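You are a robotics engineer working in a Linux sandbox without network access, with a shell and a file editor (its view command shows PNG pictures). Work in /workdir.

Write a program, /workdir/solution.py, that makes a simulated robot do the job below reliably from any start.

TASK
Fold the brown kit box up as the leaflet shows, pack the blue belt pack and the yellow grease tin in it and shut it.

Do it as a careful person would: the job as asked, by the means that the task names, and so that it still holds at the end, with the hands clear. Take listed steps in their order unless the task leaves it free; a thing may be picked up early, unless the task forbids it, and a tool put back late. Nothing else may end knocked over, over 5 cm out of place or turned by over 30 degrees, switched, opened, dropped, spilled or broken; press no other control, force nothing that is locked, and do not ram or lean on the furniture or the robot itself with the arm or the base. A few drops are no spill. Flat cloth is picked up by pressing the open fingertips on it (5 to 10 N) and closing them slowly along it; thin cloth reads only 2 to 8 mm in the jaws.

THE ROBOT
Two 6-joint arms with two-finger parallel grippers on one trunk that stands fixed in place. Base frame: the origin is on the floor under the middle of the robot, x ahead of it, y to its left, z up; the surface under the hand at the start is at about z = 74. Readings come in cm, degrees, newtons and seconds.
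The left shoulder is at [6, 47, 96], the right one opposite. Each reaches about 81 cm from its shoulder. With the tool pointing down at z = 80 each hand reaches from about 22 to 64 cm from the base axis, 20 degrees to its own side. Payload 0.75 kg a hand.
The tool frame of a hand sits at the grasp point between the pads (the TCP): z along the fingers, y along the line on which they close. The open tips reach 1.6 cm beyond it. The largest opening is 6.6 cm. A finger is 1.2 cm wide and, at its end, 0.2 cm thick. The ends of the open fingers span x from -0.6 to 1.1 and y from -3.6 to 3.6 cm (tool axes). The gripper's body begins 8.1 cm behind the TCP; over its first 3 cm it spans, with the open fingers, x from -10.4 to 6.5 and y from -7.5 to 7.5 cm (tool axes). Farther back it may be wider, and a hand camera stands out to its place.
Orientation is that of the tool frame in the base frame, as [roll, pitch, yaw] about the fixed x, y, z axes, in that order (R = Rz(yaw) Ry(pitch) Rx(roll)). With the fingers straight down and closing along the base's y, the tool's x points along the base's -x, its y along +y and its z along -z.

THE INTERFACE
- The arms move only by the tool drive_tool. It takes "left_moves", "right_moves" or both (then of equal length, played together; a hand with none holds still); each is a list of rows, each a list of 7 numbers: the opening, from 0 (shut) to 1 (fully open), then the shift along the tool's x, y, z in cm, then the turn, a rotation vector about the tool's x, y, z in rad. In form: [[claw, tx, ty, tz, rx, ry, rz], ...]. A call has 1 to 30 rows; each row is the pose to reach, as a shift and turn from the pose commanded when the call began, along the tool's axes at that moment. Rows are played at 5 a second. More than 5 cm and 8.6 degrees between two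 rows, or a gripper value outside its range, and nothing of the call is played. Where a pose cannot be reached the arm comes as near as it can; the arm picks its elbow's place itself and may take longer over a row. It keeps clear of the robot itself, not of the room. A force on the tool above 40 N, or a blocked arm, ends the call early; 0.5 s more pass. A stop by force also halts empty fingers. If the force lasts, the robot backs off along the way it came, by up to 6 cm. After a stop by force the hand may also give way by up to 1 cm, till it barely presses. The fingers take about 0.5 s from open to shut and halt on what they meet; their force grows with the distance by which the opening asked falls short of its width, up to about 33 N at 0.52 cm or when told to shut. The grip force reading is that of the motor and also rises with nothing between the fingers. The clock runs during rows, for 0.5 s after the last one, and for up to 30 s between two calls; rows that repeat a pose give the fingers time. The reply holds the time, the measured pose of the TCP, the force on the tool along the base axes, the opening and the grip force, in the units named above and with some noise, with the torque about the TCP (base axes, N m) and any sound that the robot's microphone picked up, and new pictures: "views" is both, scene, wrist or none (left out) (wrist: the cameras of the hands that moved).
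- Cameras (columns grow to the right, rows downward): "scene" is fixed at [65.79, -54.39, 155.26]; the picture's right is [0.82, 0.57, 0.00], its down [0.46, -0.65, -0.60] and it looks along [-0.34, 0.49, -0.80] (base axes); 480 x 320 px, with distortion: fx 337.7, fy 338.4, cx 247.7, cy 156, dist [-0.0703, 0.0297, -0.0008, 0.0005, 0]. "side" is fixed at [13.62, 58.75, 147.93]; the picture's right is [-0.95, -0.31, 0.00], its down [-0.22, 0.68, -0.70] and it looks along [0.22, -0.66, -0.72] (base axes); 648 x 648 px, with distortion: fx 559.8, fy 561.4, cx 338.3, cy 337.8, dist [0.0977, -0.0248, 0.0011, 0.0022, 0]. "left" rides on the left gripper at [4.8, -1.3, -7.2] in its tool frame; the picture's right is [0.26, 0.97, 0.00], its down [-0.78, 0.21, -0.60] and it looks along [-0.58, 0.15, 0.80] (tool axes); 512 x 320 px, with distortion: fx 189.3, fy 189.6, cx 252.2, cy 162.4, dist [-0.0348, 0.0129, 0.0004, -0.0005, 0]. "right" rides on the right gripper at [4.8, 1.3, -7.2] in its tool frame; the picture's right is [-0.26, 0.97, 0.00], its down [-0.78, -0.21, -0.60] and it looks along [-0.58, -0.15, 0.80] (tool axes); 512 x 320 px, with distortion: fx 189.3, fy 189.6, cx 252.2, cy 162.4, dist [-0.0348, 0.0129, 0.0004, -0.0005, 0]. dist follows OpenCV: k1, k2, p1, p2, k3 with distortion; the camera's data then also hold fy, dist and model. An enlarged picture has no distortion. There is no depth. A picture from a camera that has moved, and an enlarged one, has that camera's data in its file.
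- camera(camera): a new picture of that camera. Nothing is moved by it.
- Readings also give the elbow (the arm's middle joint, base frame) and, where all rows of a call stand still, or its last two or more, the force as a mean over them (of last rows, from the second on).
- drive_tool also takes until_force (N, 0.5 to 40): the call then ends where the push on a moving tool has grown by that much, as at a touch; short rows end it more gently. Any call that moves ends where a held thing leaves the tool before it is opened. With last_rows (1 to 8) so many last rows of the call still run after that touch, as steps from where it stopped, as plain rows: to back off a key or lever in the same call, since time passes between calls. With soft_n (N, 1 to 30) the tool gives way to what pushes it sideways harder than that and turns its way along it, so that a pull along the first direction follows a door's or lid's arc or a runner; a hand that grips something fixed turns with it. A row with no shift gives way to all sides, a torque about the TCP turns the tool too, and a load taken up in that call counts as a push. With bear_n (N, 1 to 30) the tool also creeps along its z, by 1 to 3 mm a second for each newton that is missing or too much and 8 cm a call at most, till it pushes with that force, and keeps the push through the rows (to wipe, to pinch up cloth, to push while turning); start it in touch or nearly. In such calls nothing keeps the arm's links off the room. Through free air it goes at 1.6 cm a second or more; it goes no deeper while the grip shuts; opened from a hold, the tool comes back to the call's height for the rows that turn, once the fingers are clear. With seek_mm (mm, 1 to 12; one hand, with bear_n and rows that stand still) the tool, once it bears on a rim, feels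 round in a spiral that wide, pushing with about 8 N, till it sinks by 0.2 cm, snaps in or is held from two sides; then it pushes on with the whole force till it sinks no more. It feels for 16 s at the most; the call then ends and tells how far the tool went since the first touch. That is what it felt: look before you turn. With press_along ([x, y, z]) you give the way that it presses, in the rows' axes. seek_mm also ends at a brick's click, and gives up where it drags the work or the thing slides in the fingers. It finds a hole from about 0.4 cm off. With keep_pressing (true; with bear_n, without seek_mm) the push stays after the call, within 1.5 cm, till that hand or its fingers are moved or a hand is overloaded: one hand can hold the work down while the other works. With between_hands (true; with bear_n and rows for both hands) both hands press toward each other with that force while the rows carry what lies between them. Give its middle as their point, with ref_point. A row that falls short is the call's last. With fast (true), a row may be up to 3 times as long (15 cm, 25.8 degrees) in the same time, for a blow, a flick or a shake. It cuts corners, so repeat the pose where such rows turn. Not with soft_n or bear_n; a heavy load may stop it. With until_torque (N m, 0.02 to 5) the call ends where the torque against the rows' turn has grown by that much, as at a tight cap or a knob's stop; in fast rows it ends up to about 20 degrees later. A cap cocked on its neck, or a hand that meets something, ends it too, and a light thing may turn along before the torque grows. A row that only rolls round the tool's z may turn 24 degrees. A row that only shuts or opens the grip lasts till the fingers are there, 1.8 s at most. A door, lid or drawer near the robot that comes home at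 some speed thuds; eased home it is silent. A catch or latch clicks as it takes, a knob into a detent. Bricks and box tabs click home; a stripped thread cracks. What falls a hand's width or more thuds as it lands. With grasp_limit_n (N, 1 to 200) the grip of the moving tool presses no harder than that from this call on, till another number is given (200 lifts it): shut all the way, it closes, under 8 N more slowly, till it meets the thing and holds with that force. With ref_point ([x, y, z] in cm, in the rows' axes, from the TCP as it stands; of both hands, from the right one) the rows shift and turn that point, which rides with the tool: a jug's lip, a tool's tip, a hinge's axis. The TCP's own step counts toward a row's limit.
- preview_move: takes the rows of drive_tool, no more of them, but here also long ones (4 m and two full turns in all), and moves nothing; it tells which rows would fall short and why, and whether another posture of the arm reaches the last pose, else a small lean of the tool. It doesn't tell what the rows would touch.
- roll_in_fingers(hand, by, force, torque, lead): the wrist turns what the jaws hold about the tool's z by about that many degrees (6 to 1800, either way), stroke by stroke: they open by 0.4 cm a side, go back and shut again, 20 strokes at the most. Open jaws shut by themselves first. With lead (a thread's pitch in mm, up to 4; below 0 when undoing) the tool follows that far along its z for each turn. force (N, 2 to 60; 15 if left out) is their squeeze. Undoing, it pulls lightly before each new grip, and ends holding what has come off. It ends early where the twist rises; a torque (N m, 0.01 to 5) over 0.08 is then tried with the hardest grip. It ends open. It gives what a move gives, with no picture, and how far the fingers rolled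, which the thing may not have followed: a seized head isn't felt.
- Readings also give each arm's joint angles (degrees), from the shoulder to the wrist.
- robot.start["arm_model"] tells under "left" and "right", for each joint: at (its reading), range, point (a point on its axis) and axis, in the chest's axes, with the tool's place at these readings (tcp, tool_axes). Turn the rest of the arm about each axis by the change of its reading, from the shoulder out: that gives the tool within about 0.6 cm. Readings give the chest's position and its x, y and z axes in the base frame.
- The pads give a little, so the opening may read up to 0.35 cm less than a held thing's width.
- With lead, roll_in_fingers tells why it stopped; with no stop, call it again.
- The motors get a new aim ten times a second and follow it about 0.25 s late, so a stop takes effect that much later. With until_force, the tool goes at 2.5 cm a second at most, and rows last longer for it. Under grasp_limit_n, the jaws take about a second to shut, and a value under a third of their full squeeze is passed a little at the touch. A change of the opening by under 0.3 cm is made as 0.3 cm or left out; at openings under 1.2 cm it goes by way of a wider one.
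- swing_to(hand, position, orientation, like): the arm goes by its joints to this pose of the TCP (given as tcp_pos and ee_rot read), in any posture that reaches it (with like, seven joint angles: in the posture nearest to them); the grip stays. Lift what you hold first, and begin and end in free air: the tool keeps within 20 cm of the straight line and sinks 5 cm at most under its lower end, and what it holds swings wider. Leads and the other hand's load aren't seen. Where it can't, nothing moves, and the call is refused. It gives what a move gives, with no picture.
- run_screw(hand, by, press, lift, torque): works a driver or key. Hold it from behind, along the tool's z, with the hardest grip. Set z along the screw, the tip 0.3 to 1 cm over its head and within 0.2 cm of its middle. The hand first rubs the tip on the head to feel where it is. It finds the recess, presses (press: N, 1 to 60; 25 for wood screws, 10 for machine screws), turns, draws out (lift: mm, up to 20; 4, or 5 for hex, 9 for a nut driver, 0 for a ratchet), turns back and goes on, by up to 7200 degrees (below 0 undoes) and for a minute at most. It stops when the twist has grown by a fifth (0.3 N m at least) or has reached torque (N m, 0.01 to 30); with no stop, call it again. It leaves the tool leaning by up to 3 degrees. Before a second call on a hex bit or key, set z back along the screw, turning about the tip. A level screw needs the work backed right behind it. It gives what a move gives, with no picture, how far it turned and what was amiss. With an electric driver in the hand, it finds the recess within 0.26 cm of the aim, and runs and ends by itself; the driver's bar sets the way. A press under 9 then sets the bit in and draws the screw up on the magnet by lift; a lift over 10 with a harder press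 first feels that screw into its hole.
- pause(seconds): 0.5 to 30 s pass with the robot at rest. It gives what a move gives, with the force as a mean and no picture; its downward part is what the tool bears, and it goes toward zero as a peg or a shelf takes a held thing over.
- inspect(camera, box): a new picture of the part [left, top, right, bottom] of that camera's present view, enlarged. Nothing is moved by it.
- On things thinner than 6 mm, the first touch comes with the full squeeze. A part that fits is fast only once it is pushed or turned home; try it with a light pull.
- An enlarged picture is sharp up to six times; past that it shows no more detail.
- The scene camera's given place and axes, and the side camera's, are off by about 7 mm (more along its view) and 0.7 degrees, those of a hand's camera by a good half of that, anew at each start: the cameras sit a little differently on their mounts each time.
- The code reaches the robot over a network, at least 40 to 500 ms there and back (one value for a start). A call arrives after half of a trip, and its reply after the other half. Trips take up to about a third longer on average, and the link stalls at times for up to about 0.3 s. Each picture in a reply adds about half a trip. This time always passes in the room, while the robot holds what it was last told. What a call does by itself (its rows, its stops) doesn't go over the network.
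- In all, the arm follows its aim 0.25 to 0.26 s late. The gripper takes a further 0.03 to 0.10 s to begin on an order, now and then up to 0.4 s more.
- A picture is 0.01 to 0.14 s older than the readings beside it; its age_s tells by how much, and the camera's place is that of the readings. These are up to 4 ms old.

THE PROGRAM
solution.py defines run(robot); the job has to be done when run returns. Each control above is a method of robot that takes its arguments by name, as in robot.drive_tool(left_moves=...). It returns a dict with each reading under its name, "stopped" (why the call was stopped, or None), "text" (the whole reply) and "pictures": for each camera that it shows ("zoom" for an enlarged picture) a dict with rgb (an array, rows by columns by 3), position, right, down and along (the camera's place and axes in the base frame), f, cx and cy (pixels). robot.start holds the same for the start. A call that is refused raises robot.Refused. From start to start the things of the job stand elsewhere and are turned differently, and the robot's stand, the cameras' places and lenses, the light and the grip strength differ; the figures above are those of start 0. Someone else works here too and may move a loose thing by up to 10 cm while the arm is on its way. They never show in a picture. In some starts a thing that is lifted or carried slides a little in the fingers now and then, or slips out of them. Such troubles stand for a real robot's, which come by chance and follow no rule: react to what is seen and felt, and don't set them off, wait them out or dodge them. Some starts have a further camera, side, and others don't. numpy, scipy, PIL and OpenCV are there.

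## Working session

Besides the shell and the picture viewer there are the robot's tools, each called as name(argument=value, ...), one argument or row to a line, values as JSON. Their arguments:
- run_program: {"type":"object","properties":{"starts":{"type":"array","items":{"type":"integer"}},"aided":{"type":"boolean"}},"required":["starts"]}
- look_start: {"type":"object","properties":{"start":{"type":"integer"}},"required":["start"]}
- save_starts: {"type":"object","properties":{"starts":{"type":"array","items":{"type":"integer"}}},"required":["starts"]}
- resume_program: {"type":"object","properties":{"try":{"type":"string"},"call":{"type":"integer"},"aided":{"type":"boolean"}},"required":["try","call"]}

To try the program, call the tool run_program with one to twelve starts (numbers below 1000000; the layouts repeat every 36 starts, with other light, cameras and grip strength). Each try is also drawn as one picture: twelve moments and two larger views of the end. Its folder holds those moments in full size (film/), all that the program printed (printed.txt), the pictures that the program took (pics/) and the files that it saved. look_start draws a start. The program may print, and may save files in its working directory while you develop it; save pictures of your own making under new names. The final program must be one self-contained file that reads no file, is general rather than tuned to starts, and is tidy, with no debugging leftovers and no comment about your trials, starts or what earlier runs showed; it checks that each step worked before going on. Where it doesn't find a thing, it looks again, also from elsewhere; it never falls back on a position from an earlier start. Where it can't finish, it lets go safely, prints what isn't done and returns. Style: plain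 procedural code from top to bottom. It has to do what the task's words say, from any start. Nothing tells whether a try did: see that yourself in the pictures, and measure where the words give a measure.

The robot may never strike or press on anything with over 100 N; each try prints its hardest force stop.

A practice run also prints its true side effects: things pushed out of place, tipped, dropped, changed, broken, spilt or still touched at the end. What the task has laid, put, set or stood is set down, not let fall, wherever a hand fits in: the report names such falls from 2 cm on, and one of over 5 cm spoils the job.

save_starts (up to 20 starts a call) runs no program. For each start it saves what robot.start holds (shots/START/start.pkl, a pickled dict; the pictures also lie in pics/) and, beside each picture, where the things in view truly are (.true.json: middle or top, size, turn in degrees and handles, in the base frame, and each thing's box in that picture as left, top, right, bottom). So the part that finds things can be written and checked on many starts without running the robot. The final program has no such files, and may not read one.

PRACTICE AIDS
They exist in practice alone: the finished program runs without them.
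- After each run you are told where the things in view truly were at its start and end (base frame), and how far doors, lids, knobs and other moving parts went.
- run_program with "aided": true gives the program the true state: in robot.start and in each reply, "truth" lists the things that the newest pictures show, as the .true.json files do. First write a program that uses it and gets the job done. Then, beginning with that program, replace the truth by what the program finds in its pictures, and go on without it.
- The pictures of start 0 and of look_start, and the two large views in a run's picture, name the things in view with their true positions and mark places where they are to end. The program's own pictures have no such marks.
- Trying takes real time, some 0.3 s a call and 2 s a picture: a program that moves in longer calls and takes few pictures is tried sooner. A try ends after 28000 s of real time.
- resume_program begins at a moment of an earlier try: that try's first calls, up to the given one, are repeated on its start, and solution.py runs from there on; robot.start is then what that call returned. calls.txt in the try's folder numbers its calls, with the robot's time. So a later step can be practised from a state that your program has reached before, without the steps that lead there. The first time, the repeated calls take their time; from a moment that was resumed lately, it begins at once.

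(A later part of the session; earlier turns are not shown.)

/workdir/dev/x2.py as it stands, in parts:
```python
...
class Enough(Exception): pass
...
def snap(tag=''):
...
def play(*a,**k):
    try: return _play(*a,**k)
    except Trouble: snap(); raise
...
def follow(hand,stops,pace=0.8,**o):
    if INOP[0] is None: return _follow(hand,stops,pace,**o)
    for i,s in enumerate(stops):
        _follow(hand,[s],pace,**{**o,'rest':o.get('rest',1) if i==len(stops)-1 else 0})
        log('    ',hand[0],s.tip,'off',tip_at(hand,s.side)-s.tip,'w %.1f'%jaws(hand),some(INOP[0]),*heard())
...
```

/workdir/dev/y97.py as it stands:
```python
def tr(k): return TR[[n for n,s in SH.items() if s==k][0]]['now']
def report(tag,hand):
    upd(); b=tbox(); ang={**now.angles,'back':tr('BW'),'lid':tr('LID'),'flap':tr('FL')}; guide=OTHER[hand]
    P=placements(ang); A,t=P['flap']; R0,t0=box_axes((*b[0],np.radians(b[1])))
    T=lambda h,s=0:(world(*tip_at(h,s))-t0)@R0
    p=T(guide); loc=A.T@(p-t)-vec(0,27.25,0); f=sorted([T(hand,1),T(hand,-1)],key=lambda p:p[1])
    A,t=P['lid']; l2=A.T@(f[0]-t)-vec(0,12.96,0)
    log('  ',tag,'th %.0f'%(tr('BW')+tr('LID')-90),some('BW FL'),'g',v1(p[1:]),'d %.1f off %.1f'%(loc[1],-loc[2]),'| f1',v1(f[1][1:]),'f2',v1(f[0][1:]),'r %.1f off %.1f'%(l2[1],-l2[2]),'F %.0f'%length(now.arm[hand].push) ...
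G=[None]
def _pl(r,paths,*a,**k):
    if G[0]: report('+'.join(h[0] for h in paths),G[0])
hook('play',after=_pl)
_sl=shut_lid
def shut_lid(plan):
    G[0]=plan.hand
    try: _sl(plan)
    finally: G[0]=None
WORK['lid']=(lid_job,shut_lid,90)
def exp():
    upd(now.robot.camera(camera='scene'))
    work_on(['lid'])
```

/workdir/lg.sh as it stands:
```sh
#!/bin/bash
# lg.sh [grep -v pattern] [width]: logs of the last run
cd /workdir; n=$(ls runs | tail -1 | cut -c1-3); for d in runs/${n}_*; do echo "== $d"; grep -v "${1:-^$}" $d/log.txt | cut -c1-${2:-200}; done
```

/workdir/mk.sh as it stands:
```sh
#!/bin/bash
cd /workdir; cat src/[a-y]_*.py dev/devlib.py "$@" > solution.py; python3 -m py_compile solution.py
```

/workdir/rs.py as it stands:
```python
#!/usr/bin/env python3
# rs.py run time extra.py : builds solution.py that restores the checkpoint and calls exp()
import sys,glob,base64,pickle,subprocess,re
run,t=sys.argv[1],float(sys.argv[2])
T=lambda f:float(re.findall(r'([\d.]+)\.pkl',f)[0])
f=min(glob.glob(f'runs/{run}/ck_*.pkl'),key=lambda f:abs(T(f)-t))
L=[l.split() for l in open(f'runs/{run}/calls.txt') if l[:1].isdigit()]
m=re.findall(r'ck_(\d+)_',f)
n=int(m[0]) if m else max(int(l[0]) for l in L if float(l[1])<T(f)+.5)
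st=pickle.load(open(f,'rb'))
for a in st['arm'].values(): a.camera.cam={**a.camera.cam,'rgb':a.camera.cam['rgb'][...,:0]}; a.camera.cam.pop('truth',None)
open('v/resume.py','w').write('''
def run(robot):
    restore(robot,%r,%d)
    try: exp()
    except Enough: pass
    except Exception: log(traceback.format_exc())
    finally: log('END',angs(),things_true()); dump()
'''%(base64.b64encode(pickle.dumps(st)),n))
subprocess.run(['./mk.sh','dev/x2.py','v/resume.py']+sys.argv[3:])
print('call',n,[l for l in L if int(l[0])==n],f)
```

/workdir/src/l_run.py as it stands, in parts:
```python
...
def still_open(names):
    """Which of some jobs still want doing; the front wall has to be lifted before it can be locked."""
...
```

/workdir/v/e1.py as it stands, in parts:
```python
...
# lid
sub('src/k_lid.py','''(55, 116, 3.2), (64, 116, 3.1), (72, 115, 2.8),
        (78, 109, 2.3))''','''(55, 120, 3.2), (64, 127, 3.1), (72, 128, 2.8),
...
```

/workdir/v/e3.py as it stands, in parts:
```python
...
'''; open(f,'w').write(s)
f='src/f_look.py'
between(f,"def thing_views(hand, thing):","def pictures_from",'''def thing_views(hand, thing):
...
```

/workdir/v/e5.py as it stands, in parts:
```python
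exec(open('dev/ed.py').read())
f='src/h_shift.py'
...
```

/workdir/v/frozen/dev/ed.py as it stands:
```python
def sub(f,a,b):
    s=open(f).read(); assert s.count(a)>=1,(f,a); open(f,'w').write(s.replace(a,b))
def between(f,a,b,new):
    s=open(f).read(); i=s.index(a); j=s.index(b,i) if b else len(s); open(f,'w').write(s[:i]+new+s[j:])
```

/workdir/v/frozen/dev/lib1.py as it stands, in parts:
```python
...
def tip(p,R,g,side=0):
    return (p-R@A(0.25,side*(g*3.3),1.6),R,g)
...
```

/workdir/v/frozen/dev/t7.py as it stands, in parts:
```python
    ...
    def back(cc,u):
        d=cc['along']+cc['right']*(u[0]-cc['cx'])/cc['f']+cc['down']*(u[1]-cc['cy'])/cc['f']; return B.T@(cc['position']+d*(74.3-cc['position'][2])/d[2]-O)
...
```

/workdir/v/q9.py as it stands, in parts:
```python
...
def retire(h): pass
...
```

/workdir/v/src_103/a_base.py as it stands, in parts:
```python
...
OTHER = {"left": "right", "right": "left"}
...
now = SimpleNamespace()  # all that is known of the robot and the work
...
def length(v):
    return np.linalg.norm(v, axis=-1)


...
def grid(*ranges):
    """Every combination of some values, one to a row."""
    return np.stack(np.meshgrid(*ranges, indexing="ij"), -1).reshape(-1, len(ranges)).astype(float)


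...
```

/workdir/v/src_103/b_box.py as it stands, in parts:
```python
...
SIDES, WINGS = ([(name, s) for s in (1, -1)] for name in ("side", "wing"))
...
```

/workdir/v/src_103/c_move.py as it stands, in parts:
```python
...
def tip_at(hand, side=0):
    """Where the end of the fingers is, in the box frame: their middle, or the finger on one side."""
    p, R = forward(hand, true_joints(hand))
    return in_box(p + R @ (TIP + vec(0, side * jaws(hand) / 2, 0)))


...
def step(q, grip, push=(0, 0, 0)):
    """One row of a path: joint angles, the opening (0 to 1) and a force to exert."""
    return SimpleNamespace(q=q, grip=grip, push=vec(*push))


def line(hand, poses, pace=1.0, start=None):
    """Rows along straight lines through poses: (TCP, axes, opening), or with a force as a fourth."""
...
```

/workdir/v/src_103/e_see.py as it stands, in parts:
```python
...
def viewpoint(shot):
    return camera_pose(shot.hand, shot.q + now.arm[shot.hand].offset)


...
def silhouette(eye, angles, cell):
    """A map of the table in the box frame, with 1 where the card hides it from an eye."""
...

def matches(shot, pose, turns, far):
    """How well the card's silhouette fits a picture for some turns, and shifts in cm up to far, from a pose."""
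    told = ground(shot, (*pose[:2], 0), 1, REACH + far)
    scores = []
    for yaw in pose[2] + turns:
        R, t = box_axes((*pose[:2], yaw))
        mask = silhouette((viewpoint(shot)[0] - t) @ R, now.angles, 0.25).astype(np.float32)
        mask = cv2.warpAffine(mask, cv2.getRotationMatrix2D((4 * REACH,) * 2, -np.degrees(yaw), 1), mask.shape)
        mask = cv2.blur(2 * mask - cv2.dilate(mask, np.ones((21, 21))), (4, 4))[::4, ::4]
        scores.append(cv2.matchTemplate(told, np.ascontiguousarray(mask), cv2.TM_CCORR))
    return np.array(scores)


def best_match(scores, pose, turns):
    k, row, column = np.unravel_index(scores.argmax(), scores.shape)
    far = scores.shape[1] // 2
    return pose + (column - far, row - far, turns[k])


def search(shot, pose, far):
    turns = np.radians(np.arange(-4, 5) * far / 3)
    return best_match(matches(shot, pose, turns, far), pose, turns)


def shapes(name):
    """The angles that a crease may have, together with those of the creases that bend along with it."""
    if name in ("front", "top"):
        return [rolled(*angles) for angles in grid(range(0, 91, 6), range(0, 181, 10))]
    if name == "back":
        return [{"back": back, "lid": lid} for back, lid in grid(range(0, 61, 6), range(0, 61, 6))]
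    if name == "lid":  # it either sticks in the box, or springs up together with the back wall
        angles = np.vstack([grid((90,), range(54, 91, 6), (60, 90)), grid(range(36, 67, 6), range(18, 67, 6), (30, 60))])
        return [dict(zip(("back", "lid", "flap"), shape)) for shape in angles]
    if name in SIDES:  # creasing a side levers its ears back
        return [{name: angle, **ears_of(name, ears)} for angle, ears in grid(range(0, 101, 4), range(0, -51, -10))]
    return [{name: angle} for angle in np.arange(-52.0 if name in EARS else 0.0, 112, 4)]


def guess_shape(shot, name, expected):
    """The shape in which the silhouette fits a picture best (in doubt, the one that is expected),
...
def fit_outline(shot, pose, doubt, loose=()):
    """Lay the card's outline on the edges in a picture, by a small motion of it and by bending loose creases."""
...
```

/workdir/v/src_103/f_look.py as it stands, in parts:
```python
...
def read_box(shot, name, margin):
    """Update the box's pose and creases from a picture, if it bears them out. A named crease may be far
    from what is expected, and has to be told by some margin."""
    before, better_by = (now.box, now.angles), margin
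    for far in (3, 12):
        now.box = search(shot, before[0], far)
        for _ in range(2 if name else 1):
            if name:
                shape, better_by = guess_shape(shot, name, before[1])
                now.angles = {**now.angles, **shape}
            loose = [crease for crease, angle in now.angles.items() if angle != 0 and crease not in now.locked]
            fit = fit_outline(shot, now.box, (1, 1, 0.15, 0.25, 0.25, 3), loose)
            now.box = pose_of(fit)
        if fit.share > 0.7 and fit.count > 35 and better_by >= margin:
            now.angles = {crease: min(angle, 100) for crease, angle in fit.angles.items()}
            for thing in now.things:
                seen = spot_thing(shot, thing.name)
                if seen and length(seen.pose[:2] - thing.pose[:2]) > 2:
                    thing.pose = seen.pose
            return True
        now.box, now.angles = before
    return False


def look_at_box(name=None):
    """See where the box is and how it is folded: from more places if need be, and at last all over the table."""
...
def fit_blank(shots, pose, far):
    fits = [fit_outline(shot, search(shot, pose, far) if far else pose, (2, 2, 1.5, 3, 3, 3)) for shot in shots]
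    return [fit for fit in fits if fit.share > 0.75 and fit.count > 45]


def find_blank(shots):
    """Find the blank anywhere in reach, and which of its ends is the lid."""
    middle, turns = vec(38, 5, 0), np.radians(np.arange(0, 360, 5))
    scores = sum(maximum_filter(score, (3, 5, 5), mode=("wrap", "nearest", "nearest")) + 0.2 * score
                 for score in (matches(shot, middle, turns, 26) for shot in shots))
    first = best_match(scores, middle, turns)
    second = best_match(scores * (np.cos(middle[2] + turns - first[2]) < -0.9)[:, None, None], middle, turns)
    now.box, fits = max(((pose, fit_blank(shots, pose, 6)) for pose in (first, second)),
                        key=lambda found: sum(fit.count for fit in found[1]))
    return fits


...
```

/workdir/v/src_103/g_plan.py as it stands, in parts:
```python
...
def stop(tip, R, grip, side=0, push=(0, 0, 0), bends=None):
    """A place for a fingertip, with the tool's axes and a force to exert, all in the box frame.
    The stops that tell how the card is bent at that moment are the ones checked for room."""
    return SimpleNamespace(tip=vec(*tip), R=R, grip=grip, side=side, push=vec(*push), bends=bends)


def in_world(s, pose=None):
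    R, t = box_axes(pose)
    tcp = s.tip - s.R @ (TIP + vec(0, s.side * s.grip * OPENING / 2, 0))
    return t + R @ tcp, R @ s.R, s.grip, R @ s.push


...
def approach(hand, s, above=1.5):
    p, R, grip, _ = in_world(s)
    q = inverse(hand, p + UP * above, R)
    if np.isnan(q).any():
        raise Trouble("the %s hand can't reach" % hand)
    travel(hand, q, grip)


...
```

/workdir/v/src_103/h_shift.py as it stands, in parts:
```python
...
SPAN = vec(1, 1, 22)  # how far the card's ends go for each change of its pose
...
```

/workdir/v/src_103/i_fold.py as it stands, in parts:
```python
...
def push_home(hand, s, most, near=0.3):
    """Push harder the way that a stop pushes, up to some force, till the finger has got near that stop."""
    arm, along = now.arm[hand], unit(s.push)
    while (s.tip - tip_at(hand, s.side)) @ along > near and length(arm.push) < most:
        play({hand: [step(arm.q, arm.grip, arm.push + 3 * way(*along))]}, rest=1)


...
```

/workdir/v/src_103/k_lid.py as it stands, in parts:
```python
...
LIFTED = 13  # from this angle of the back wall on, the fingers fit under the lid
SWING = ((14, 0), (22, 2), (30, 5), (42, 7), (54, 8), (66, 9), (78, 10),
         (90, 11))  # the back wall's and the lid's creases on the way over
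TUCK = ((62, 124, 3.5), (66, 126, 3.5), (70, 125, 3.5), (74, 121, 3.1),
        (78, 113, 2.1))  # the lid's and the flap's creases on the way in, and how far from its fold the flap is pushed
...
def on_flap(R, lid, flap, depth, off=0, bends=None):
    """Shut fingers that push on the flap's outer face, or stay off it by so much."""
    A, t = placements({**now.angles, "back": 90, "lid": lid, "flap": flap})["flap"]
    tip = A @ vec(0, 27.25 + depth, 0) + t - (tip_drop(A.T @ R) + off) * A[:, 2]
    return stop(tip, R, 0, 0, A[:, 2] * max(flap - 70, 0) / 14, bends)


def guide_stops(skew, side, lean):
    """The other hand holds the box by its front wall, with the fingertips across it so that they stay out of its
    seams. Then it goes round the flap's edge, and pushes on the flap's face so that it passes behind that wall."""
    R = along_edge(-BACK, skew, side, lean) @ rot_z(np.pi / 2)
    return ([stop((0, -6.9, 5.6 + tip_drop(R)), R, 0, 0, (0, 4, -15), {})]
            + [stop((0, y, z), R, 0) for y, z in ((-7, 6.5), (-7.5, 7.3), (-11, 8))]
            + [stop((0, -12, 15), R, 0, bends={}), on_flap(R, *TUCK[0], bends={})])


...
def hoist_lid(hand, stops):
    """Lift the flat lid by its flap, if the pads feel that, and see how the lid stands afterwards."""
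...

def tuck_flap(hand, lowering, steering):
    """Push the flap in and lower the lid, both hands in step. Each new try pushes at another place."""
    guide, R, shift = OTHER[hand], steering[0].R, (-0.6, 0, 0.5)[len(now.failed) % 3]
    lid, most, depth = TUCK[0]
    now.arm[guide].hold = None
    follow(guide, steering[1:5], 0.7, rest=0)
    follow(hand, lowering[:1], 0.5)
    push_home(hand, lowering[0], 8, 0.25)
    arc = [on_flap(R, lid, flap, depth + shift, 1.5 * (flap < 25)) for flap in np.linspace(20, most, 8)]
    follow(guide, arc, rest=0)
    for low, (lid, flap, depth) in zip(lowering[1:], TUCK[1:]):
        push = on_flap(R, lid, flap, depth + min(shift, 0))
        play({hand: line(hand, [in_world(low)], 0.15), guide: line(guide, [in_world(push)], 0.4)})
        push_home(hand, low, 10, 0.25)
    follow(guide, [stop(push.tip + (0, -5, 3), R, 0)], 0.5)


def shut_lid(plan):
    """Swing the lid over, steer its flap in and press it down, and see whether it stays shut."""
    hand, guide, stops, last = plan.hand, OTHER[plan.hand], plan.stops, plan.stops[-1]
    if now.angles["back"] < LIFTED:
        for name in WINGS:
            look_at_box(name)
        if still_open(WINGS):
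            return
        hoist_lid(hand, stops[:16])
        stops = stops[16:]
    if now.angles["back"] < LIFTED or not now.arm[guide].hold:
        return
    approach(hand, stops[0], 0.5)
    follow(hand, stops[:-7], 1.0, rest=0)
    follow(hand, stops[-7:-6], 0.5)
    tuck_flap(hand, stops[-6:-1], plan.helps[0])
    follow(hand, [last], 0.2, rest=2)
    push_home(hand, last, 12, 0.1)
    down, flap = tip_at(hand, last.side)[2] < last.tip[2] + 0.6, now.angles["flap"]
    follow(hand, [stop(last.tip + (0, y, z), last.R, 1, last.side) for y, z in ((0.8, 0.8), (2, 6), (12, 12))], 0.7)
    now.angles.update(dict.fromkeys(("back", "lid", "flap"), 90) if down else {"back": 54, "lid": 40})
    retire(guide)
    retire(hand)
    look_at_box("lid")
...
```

```bash
cd /workdir && python3 - <<'E'
exec(open('dev/ed.py').read())
f='src/k_lid.py'
between(f,'def tuck_flap(',None,'''def tuck_flap(hand, lowering, steering):
    """Push the flap in and lower the lid, both hands in step. Each new try pushes at another place.
    The box is held till the lid is so low that its spring can't shoot the box away."""
    guide, R, shift = OTHER[hand], steering[0].R, (-0.6, 0, 0.5)[len(now.failed) % 3]
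    lid, most, depth = TUCK[0]
    follow(hand, lowering[:2], 0.5)
    push_home(hand, lowering[1], 8, 0.25)
    now.arm[guide].hold = None
    arc = [on_flap(R, lid, flap, depth + shift, 1.5 * (flap < 25)) for flap in np.linspace(20, most, 8)]
    follow(guide, steering[1:5], 0.7, rest=0)
    follow(guide, arc, rest=0)
    for low, (lid, flap, depth) in zip(lowering[2:], TUCK[1:]):
        push = on_flap(R, lid, flap, depth + min(shift, 0))
        play({hand: line(hand, [in_world(low)], 0.15), guide: line(guide, [in_world(push)], 0.4)})
        push_home(hand, low, 10, 0.25)
    follow(guide, [stop(push.tip + (0, -7.5, 0.3), R, 0)], 0.5)


def shut_lid(plan):
    """Swing the lid over, steer its flap in and press it down, and see whether it stays shut."""
    hand, guide, stops, last = plan.hand, OTHER[plan.hand], plan.stops, plan.stops[-1]
    if now.angles["back"] < LIFTED:
        for name in WINGS:
            look_at_box(name)
        if still_open(WINGS):
            return
        hoist_lid(hand, stops[:16])
        stops = stops[16:]
    if now.angles["back"] < LIFTED or not now.arm[guide].hold:
        return
    approach(hand, stops[0], 0.5)
    follow(hand, stops[:-7], 1.0, rest=0)
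    now.angles.update(SPRUNG)
    tuck_flap(hand, stops[-7:-1], plan.helps[0])
    follow(hand, [last], 0.2, rest=2)
    push_home(hand, last, 10, 0.1)
    down, flap, place = tip_at(hand, last.side)[2] < last.tip[2] + 0.6, now.angles["flap"], now.box
    follow(hand, [stop(last.tip + (0, y, z), last.R, 1, last.side) for y, z in ((0.8, 0.8), (2, 6), (12, 12))], 0.7)
    retire(guide)
    retire(hand)
    look_at_box("lid")
    now.shut = down and now.angles["lid"] > 84 and now.angles["back"] > 82 and length((now.box - place) * SPAN) < 6
    now.angles["flap"] = 90 if now.shut else min(flap, now.angles["flap"])
''')
sub(f,'((-7, 6.5), (-7.5, 7.3), (-11, 8))','((-7.1, 6.5), (-7.8, 7.2), (-11.5, 7.6))')
sub(f,'''SWING = (''','''SPRUNG = {"back": 50, "lid": 50}  # how a lid stands that has sprung open again
SWING = (''')
f='src/e_see.py'
sub(f,'def matches(shot, pose, turns, far):','def matches(shot, pose, turns, far, angles):')
sub(f,'silhouette((viewpoint(shot)[0] - t) @ R, now.angles, 0.25)','silhouette((viewpoint(shot)[0] - t) @ R, angles, 0.25)')
between(f,'def search(shot, pose, far):','def shapes(','''def search(shot, pose, far, outcomes):
    """The pose near a given one, and the one of some sets of creases, with which the card fits a picture best."""
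    turns = np.radians(np.arange(-4, 5) * far / 3)
    scores, angles = max(((matches(shot, pose, turns, far, angles), angles) for angles in outcomes),
                         key=lambda found: found[0].max())
    return best_match(scores, pose, turns), angles


def lid_shapes(*grids):
    return [dict(zip(("back", "lid", "flap"), shape)) for ranges in grids for shape in grid(*ranges)]


def rough_shapes(name):
    """The lid may end in ways that have little in common: shut, stuck in the box, sprung up or fallen back."""
    if name != "lid":
        return [{}]
    return lid_shapes(((90,), (90, 70), (90,)), ((50,), (35, 50), (10, 60)), ((0, 20), (20, 45), (60,)))


''')
between(f,'''    if name == "lid":  # it either''','''    if name in SIDES''','''    if name == "lid":
        return lid_shapes(((90,), range(54, 91, 6), (60, 90)), (range(0, 67, 6), range(6, 67, 6), (0, 30, 60)))
''')
f='src/f_look.py'
between(f,'''    before, better_by = (now.box''','''            loose = ''','''    before, better_by = (now.box, now.angles), margin
    for far in (3, 12):
        now.box, expected = search(shot, now.box, far, [{**now.angles, **shape} for shape in rough_shapes(name)])
        for _ in range(2 if name else 1):
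            if name:
                shape, better_by = guess_shape(shot, name, expected)
                now.angles = {**now.angles, **shape}
''')
sub(f,'fit_outline(shot, search(shot, pose, far) if far else pose, (2, 2, 1.5, 3, 3, 3)) for shot in shots]','''fit_outline(shot, search(shot, pose, far, [now.angles])[0] if far else pose, (2, 2, 1.5, 3, 3, 3))
            for shot in shots]''')
sub(f,'matches(shot, middle, turns, 26)','matches(shot, middle, turns, 26, now.angles)')
E
grep -n "search(\|matches(" src/*.py dev/x2.py; sed -n 250,275p src/e_see.py; ./rs.py 106_start38 938 dev/y97.py
```

```text
src/c_move.py:120:            i = part[min(int(re.search(r"\d+", why).group()), len(part)) - 1][0]
src/e_see.py:156:def matches(shot, pose, turns, far, angles):
src/e_see.py:175:def search(shot, pose, far, outcomes):
src/e_see.py:178:    scores, angles = max(((matches(shot, pose, turns, far, angles), angles) for angles in outcomes),
src/f_look.py:97:        now.box, expected = search(shot, now.box, far, [{**now.angles, **shape} for shape in rough_shapes(name)])
src/f_look.py:166:    fits = [fit_outline(shot, search(shot, pose, far, [now.angles])[0] if far else pose, (2, 2, 1.5, 3, 3, 3))
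src/f_look.py:175:                 for score in (matches(shot, middle, turns, 26, now.angles) for shot in shots))
        local_eye = ((eye - t) @ R - x[:3]) @ turn(np.radians(x[3:6]))
        panels, flat, points, out = outline(local_eye, bent(x))
        behind = shadow(local_eye, points)
        at, ahead = (pixels(x, np.c_[behind + d, np.zeros(len(out))]) for d in (0, out[:, ::-1] * (-0.05, 0.05)))
        normals = unit((ahead - at)[:, ::-1] * (1, -1) + 1e-9)
        normals *= np.sign(np.sum(normals * (pixels(x, np.c_[behind + 0.1 * out, np.zeros(len(out))]) - at), -1))[:, None]
        shown = sample(shot.clear, at + 4 * normals, 0) * sample(shot.clear, at - 3 * normals, 0) > 0
        shown &= in_sight(eye, points @ R.T + t, shot.beside)
        edges, good = find_edges(shot, at, normals, reach)
        good &= shown
        fit = least_squares(misses, x, loss="cauchy", f_scale=max(0.5, reach / 4), x_scale=doubt, xtol=1e-3, ftol=1e-4)
        x = fit.x
    close = np.abs(fit.fun[:-len(x)]) < 1.2
    return SimpleNamespace(shot=shot, axes=R @ turn(np.radians(x[3:6])), origin=t + R @ x[:3], angles=bent(x),
                           information=fit.jac.T @ fit.jac, count=close.sum(), share=close.sum() / (shown.sum() + 5),
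                           panels=panels[good][close])


def pose_of(fit):
    """Where on the table a fitted outline lies."""
    yaw = np.arctan2(-fit.axes[0, 1], fit.axes[1, 1])
    return vec(*fit.origin[:2], now.box[2] + (yaw - now.box[2] + np.pi) % (2 * np.pi) - np.pi)


# ---------------------------------------------------------------- seeing the leaflet and the loose things

call 377 [['377', '938.4', 's', 'camera']] runs/106_start38/ck_377_938.pkl
```

resume_program(
  try="106_start38",
  call=377,
  aided=true,
)

```text
start 38: the program ran to its end; ended at 1051 s after 43 calls; force stops 0; side effects: none; picture: runs/109_start38/film.png
truly, at the start (base frame, cm): brown kit box middle [26.0, 0.8, 74.1], turned 20.0 degrees; blue belt pack middle [38.1, -39.3, 75.0], turned -76.0 degrees; brown kit box inside top [25.9, 1.0, 74.3], turned 20.0 degrees; yellow grease tin middle [33.4, -27.2, 75.0], turned 11.0 degrees; brown kit box right side middle [37.1, 4.7, 74.1], turned to -0.0 degrees (shut 90.0, open 0.0); brown kit box right front ear middle [40.5, -4.9, 74.1], turned to -0.0 degrees (shut 90.0, open 0.0); brown kit box front wall middle [29.4, -8.9, 74.1], turned to -0.0 degrees (shut 90.0, open 0.0); brown kit box right back ear middle [33.7, 14.4, 74.1], turned to 0.0 degrees (shut 90.0, open 0.0); brown kit box wall top middle [30.4, -11.8, 74.1], turned to -0.0 degrees (shut 90.0, open 0.0); brown kit box back wall middle [22.5, 10.5, 74.1], turned to -0.0 degrees (shut 90.0, open 0.0); brown kit box inner wall middle [31.4, -14.5, 74.1], turned to -0.0 degrees (shut 90.0, open 0.0); brown kit box left side middle [14.8, -3.2, 74.1], turned to -0.0 degrees (shut 90.0, open 0.0); brown kit box left front ear middle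 [18.3, -12.8, 74.1], turned to -0.0 degrees (shut 90.0, open 0.0); brown kit box right lid wing middle [29.2, 23.7, 74.1], turned to 0.0 degrees (shut 90.0, open 0.0); leaflet middle [64.7, -1.2, 87.3], turned -78.0 degrees; brown kit box lid middle [19.2, 19.8, 74.1], turned to -0.0 degrees (shut 90.0, open 0.0)
truly, at the end (base frame, cm): brown kit box middle [32.6, 10.8, 74.1], turned -19.0 degrees; blue belt pack middle [29.0, 11.8, 75.3], turned 70.0 degrees; brown kit box inside top [32.7, 11.0, 74.3], turned -19.0 degrees; yellow grease tin middle [35.9, 9.7, 75.3], turned -6.0 degrees; brown kit box wall top middle [30.3, 3.9, 79.5], turned to 88.0 degrees (shut 90.0, open 0.0); brown kit box front wall middle [30.2, 3.5, 76.8], turned to 89.5 degrees (shut 90.0, open 0.0); brown kit box lid flap middle [30.5, 4.6, 77.0], turned to 86.5 degrees (shut 90.0, open 0.0); brown kit box inner wall middle [30.4, 4.2, 76.9], turned to 91.2 degrees (shut 90.0, open 0.0); brown kit box lid middle [32.9, 11.5, 79.3], turned to 93.3 degrees (shut 90.0, open 0.0); brown kit box left lid wing middle [24.4, 14.0, 77.3], turned to 88.0 degrees (shut 90.0, open 0.0); brown kit box left side middle [23.9, 13.8, 76.8], turned to 89.4 degrees (shut 90.0, open 0.0); brown kit box left back ear middle [29.1, 19.8, 76.8], turned to 89.5 degrees (shut 90.0, open 0.0); brown kit box right lid wing middle [41.0, 8.4, 77.3], turned to 88.9 degrees (shut 90.0, open 0.0); brown kit box right side middle [41.3, 7.9, 76.8], turned to 89.7 degrees (shut 90.0, open 0.0); brown kit box back wall middle [35.1, 18.2, 76.8], turned to 87.7 degrees (shut 90.0, open 0.0); brown kit box right back ear middle [40.9, 15.8, 76.8], turned to 89.5 degrees (shut 90.0, open 0.0)
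truly, parts that move: brown kit box right side turns from 90 (shut) to 0 (open) degrees: -0 at the start, -0 to 89.7 on the way, 89.7 at the end; brown kit box right front ear turns from 90 (shut) to 0 (open) degrees: -0 at the start, -0 to -0 on the way, -0 at the end; brown kit box front wall turns from 90 (shut) to 0 (open) degrees: -0 at the start, -0 to 90.5 on the way, 89.5 at the end; brown kit box right back ear turns from 90 (shut) to 0 (open) degrees: 0 at the start, 0 to 90.7 on the way, 89.5 at the end; brown kit box wall top turns from 90 (shut) to 0 (open) degrees: -0 at the start, -0 to 88.1 on the way, 88 at the end; brown kit box back wall turns from 90 (shut) to 0 (open) degrees: -0 at the start, -0 to 90.5 on the way, 87.7 at the end; brown kit box inner wall turns from 90 (shut) to 0 (open) degrees: -0 at the start, -0 to 93 on the way, 91.2 at the end; brown kit box left side turns from 90 (shut) to 0 (open) degrees: -0 at the start, -0 to 89.4 on the way, 89.4 at the end
```

```bash
cd /workdir && ./lg.sh '^$' 170 | tail -28
```

```text
  980    l th -68 BW=22 FL=67 g (-6.7,5.8) d -2.2 off -32.6 | f1 (27.8,13.3) f2 (24.8,13.4) r 15.6 off -5.9 F 0 e (-0.5,-0.1) 0.8 1 74.2
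  983    l th -68 BW=22 FL=67 g (-6.7,5.8) d -2.2 off -32.6 | f1 (29,15.5) f2 (22.9,17.1) r 15.2 off -10.1 F 0 e (-0.5,-0.1) 0.8 0 74.2
  983   lift LS=89 RS=90 LB=91 RB=90 FW=89 WT=87 IW=92 BW=22 LW=88 RW=90 FL=67 | LS=90 RS=90 LF=90 RF=90 LB=89 RB=91 FW=90 WT=90 IW=90 BW=21 LID=1 LW=100 RW=89 FL=67
  986    l th -68 BW=22 FL=67 g (-6.7,5.8) d -2.2 off -32.6 | f1 (32,1.7) f2 (32,1.7) r 17.8 off 7.6 F 0 e (-0.5,0.3) 1.0 0 74.2
  996    l th 13 BW=90 FL=67 g (-6.7,5.8) d 8.6 off -15.5 | f1 (11.1,4.8) f2 (6.7,9.7) r 4.4 off -0.0 F 2 e (-0.5,0.3) 1.0 0 74.2
 1000    l th 57 BW=90 FL=67 g (-6.7,5.7) d 6.1 off -5.1 | f1 (8.3,4.5) f2 (3.1,8.6) r 5.5 off -0.0 F 2 e (-0.5,0.3) 1.0 0 74.2
 1000    l th 57 BW=90 FL=67 g (-6.6,5.7) d 6.1 off -5.2 | f1 (8.4,4.5) f2 (3.2,8.5) r 5.4 off 0.0 F 5 e (-0.5,0.2) 1.0 0 74.1
 1002    l th 57 BW=90 FL=67 g (-6.6,5.7) d 6.0 off -5.2 | f1 (8.4,4.5) f2 (3.2,8.5) r 5.4 off -0.0 F 8 e (-0.5,0.2) 1.0 0 74.1
 1007    r th 56 BW=90 FL=58 g (-11.5,15) d 5.9 off 4.2 | f1 (8.4,4.6) f2 (3.2,8.6) r 5.4 off 0.0 F 8 e (-0.7,-0.6) 1.0 0 74.1
 1011    r th 59 BW=87 FL=130 g (-4.7,8.6) d 4.1 off 0.8 | f1 (8.2,4.6) f2 (3,8.6) r 5.8 off 0.0 F 8 e (-0.7,-0.6) 1.0 0 74.1
 1013    l+r th 61 BW=85 FL=127 g (-4.7,7.9) d 4.4 off 0.8 | f1 (8.6,4.7) f2 (3.1,8.4) r 5.8 off 0.0 F 2 e (-0.6,-0.6) 1.0 0 74.1
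 1014    l th 62 BW=85 FL=127 g (-4.8,7.8) d 4.3 off 0.8 | f1 (8.5,4.7) f2 (3.1,8.4) r 5.8 off 0.0 F 5 e (-0.5,-0.6) -0.0 0 74.1
 1016    l+r th 65 BW=85 FL=128 g (-4.8,7) d 4.4 off 0.8 | f1 (8.6,4.7) f2 (2.9,8.1) r 5.8 off 0.0 F 2 e (-0.5,-0.6) -0.0 0 74.1
 1017    l th 66 BW=85 FL=128 g (-4.8,7) d 4.3 off 0.9 | f1 (8.5,4.7) f2 (2.8,8) r 5.9 off 0.0 F 5 e (-0.5,-0.6) -0.0 0 74.1
 1019    l+r th 69 BW=86 FL=125 g (-5.3,6.5) d 4.0 off 0.9 | f1 (8.5,4.7) f2 (2.7,7.7) r 5.9 off 0.0 F 2 e (-0.5,-0.6) -0.0 0 74.1
 1020    l th 70 BW=86 FL=126 g (-5.3,6.4) d 3.8 off 0.9 | f1 (8.5,4.7) f2 (2.6,7.7) r 5.9 off 0.0 F 6 e (-0.5,-0.6) -0.0 0 74.1
 1022    l+r th 73 BW=86 FL=118 g (-6,6.3) d 3.2 off 0.8 | f1 (8.5,4.7) f2 (2.5,7.3) r 5.8 off 0.1 F 2 e (-0.5,-0.6) -0.0 0 74.1
 1023    l th 74 BW=86 FL=118 g (-6.1,6.3) d 3.1 off 0.8 | f1 (8.6,4.7) f2 (2.5,7.3) r 5.8 off 0.1 F 5 e (-0.5,-0.6) -0.0 0 74.1
 1024    l th 74 BW=86 FL=118 g (-6.1,6.3) d 3.0 off 0.8 | f1 (8.6,4.7) f2 (2.5,7.3) r 5.8 off 0.1 F 8 e (-0.5,-0.6) -0.0 0 74.1
 1025    l th 74 BW=86 FL=118 g (-6.1,6.3) d 2.9 off 0.8 | f1 (8.5,4.7) f2 (2.5,7.3) r 5.8 off 0.1 F 11 e (-0.4,-0.5) -0.0 0 74.1
 1029    r th 74 BW=86 FL=93 g (-13.6,6.6) d 4.3 off 6.9 | f1 (8.5,4.7) f2 (2.5,7.2) r 5.8 off 0.1 F 11 e (-0.5,-0.6) -0.0 0 74.1
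 1032    l th 91 BW=88 FL=87 g (-13.7,6.6) d -1.1 off 7.2 | f1 (8.7,4.2) f2 (2.2,5.6) r 5.6 off 0.1 F 4 e (-0.5,-0.6) -0.0 0 74.1
 1038    l th 91 BW=88 FL=86 g (-13.7,6.7) d -1.2 off 7.2 | f1 (20.5,16.6) f2 (14.1,18) r -6.4 off 12.3 F 0 e (-0.5,-0.6) -0.0 0 74.1
 1043    r th 91 BW=88 FL=86 g (-45.1,24.6) d -17.7 off 39.4 | f1 (20.5,16.7) f2 (14.1,18.1) r -6.4 off 12.4 F 0 e (-0.5,-0.6) -0.0 0 74.1
 1044    l th 91 BW=88 FL=86 g (-45.2,24.7) d -17.7 off 39.5 | f1 (26,24.5) f2 (19.8,24.6) r -12.3 off 18.8 F 0 e (-0.5,-0.6) -0.0 0 74.1
 1051    l th 91 BW=88 FL=86 g (-45.3,24.6) d -17.7 off 39.5 | f1 (-6.5,17.9) f2 (-12.7,17.4) r 20.3 off 12.2 F 0 e (-0.5,-0.6) -0.0 0 74.1
 1051 DONE lid LS=89/90 RS=90/90 LF=0/90 RF=0/90 LB=90/89 RB=90/91 FW=90/90 WT=88/90 IW=91/90 BW=88/87 LID=93/91 LW=88/100 RW=89/89 FL=86/90 (33,10,-20) e(0.4,-0.4,-0.5)
 1051 END LS=89 RS=90 LB=90 RB=90 FW=90 WT=88 IW=91 BW=88 LID=93 LW=88 RW=89 FL=86 [([29.0, 11.8, 75.3], 70.0, 0), ([35.9, 9.7, 75.3], -6.0, 0)]
```

```bash
cd /workdir && cat > dev/y100.py <<'E'
exec_=None
_fo=follow
def follow(hand,stops,pace=0.8,**o):
    if G[0] and hand!=G[0] and len(stops)==4:
        snap('a')
        for s in stops:
            for k in (0.5,1):
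                a=tip_at(hand); _fo(hand,[stop(a+(s.tip-a)*k,s.R,0)],pace,rest=0)
            if s is stops[1]: snap('b')
        raise Enough()
    return _fo(hand,stops,pace,**o)
SNAPY[0]=-4
E
./rs.py 106_start38 938 dev/y97.py dev/y100.py
```

```text
call 377 [['377', '938.4', 's', 'camera']] runs/106_start38/ck_377_938.pkl
```

resume_program(
  try="106_start38",
  call=377,
  aided=true,
)

```text
start 38: the program ran to its end; ended at 1012 s after 36 calls; force stops 0; side effects: kit box lid is still touched; picture: runs/110_start38/film.png
truly, at the start (base frame, cm): brown kit box middle [26.0, 0.8, 74.1], turned 20.0 degrees; blue belt pack middle [38.1, -39.3, 75.0], turned -76.0 degrees; brown kit box inside top [25.9, 1.0, 74.3], turned 20.0 degrees; yellow grease tin middle [33.4, -27.2, 75.0], turned 11.0 degrees; brown kit box right side middle [37.1, 4.7, 74.1], turned to -0.0 degrees (shut 90.0, open 0.0); brown kit box right front ear middle [40.5, -4.9, 74.1], turned to -0.0 degrees (shut 90.0, open 0.0); brown kit box front wall middle [29.4, -8.9, 74.1], turned to -0.0 degrees (shut 90.0, open 0.0); brown kit box right back ear middle [33.7, 14.4, 74.1], turned to 0.0 degrees (shut 90.0, open 0.0); brown kit box wall top middle [30.4, -11.8, 74.1], turned to -0.0 degrees (shut 90.0, open 0.0); brown kit box back wall middle [22.5, 10.5, 74.1], turned to -0.0 degrees (shut 90.0, open 0.0); brown kit box inner wall middle [31.4, -14.5, 74.1], turned to -0.0 degrees (shut 90.0, open 0.0); brown kit box left side middle [14.8, -3.2, 74.1], turned to -0.0 degrees (shut 90.0, open 0.0); brown kit box left front ear middle [18.3, -12.8, 74.1], turned to -0.0 degrees (shut 90.0, open 0.0); brown kit box right lid wing middle [29.2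, 23.7, 74.1], turned to 0.0 degrees (shut 90.0, open 0.0); leaflet middle [64.7, -1.2, 87.3], turned -78.0 degrees; brown kit box lid middle [19.2, 19.8, 74.1], turned to -0.0 degrees (shut 90.0, open 0.0)
truly, at the end (base frame, cm): brown kit box middle [32.4, 10.9, 74.1], turned -18.0 degrees; blue belt pack middle [28.9, 11.9, 75.3], turned 71.0 degrees; brown kit box inside top [32.5, 11.0, 74.3], turned -18.0 degrees; yellow grease tin middle [35.7, 9.9, 75.3], turned -6.0 degrees; brown kit box back wall middle [34.8, 18.1, 76.8], turned to 90.5 degrees (shut 90.0, open 0.0); brown kit box lid middle [33.0, 12.5, 83.5], turned to 55.3 degrees (shut 90.0, open 0.0); brown kit box lid flap middle [30.5, 4.9, 86.6], turned to 58.4 degrees (shut 90.0, open 0.0); brown kit box right back ear middle [40.6, 15.8, 76.8], turned to 90.7 degrees (shut 90.0, open 0.0); brown kit box left back ear middle [28.8, 19.7, 76.8], turned to 91.0 degrees (shut 90.0, open 0.0); brown kit box right lid wing middle [40.8, 8.4, 82.0], turned to 89.4 degrees (shut 90.0, open 0.0); brown kit box wall top middle [30.1, 3.9, 79.5], turned to 88.4 degrees (shut 90.0, open 0.0); brown kit box left lid wing middle [24.2, 13.9, 82.0], turned to 88.0 degrees (shut 90.0, open 0.0); brown kit box right side middle [41.1, 8.0, 76.8], turned to 89.7 degrees (shut 90.0, open 0.0); brown kit box left side middle [23.7, 13.7, 76.8], turned to 89.2 degrees (shut 90.0, open 0.0); brown kit box front wall middle [30.0, 3.6, 76.8], turned to 89.5 degrees (shut 90.0, open 0.0); brown kit box inner wall middle [30.3, 4.2, 76.9], turned to 90.8 degrees (shut 90.0, open 0.0)
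truly, parts that move: brown kit box right side turns from 90 (shut) to 0 (open) degrees: -0 at the start, -0 to 89.7 on the way, 89.7 at the end; brown kit box right front ear turns from 90 (shut) to 0 (open) degrees: -0 at the start, -0 to 89.6 on the way, 89.6 at the end; brown kit box front wall turns from 90 (shut) to 0 (open) degrees: -0 at the start, -0 to 90.5 on the way, 89.5 at the end; brown kit box right back ear turns from 90 (shut) to 0 (open) degrees: 0 at the start, 0 to 90.7 on the way, 90.7 at the end; brown kit box wall top turns from 90 (shut) to 0 (open) degrees: -0 at the start, -0 to 88.4 on the way, 88.4 at the end; brown kit box back wall turns from 90 (shut) to 0 (open) degrees: -0 at the start, -0 to 90.5 on the way, 90.5 at the end; brown kit box inner wall turns from 90 (shut) to 0 (open) degrees: -0 at the start, -0 to 93 on the way, 90.8 at the end; brown kit box left side turns from 90 (shut) to 0 (open) degrees: -0 at the start, -0 to 89.3 on the way, 89.2 at the end
```

```bash
cd /workdir && ./lg.sh '^$' 170 | tail -14; ls runs/110_start38/ | grep snap; cat sn.sh
```

```text
  985    l th -68 BW=22 FL=67 g (-6.7,5.8) d -2.3 off -32.6 | f1 (32,1.7) f2 (32,1.7) r 17.9 off 7.6 F 0 e (-0.5,0.2) 1.0 0 74.2
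  996    l th 12 BW=90 FL=67 g (-6.7,5.8) d 8.5 off -15.7 | f1 (11.2,4.8) f2 (6.8,9.7) r 4.4 off -0.0 F 2 e (-0.5,0.2) 1.0 0 74.2
  999    l th 57 BW=90 FL=66 g (-6.7,5.8) d 6.1 off -5.1 | f1 (8.3,4.6) f2 (3.1,8.6) r 5.5 off 0.0 F 2 e (-0.5,0.2) 1.0 0 74.2
 1000    l th 57 BW=90 FL=66 g (-6.6,5.8) d 6.0 off -5.2 | f1 (8.4,4.6) f2 (3.1,8.6) r 5.5 off 0.1 F 5 e (-0.5,0.1) 1.0 0 74.2
 1001    l th 57 BW=90 FL=66 g (-6.6,5.8) d 6.0 off -5.2 | f1 (8.4,4.6) f2 (3.2,8.6) r 5.4 off 0.0 F 8 e (-0.5,0.1) 1.0 0 74.1
 1003    r th 57 BW=90 FL=66 g (-6.6,5.8) d 5.9 off -5.3 | f1 (8.3,4.6) f2 (3.1,8.6) r 5.5 off 0.0 F 8 e (-0.6,-0.4) 1.0 0 74.1
 1004    r th 56 BW=90 FL=60 g (-6.8,6.3) d 5.4 off -5.4 | f1 (8.3,4.7) f2 (3.1,8.7) r 5.5 off 0.0 F 8 e (-0.6,-0.4) 1.0 0 74.1
 1005    r th 56 BW=90 FL=58 g (-7,6.7) d 5.3 off -5.1 | f1 (8.4,4.7) f2 (3.1,8.7) r 5.5 off 0.0 F 8 e (-0.7,-0.5) 1.0 0 74.1
 1006    r th 56 BW=90 FL=58 g (-7.2,7.2) d 5.3 off -4.6 | f1 (8.4,4.7) f2 (3.2,8.7) r 5.5 off 0.1 F 8 e (-0.7,-0.6) 1.0 0 74.1
 1007    r th 56 BW=90 FL=58 g (-9,7.4) d 6.9 off -3.7 | f1 (8.4,4.7) f2 (3.1,8.7) r 5.5 off 0.0 F 8 e (-0.7,-0.6) 1.0 0 74.1
 1008    r th 56 BW=90 FL=58 g (-10.8,7.6) d 8.4 off -2.8 | f1 (8.4,4.7) f2 (3.2,8.7) r 5.5 off 0.0 F 8 e (-0.8,-0.6) 1.0 0 74.1
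 1010    r th 56 BW=90 FL=58 g (-11.1,11.3) d 7.2 off 0.7 | f1 (8.4,4.7) f2 (3.1,8.7) r 5.5 off 0.0 F 8 e (-0.8,-0.6) 1.0 0 74.1
 1012    r th 56 BW=90 FL=58 g (-11.4,15) d 5.9 off 4.1 | f1 (8.4,4.7) f2 (3.1,8.7) r 5.5 off 0.0 F 8 e (-0.8,-0.6) 1.0 0 74.1
 1012 END LS=89 RS=90 LF=90 RF=90 LB=91 RB=91 FW=90 WT=88 IW=91 BW=90 LID=55 LW=88 RW=89 FL=58 [([28.9, 11.9, 75.3], 71.0, 0), ([35.7, 9.9, 75.3], -6.0, 0)]
snap_1001a_scene.png
snap_1001a_side.png
snap_1006b_scene.png
snap_1006b_side.png
#!/bin/bash
# sn.sh run:time ... : montage of the snapshots
python3 - "$@" <<'P'
import sys,cv2,glob,numpy as np
cols=[]
for a in sys.argv[1:]:
    r,t=a.split(':'); ims=[cv2.imread(f) for f in sorted(glob.glob('/workdir/runs/%s/snap_%04d*_s*.png'%(r,int(t))))]
    ims=[cv2.resize(i,(420,420)) for i in ims]; ims+=[0*ims[0]]*(2-len(ims)); cols.append(np.vstack(ims[:2]))
cv2.imwrite('/workdir/v/a.png',np.hstack(cols))
P
```

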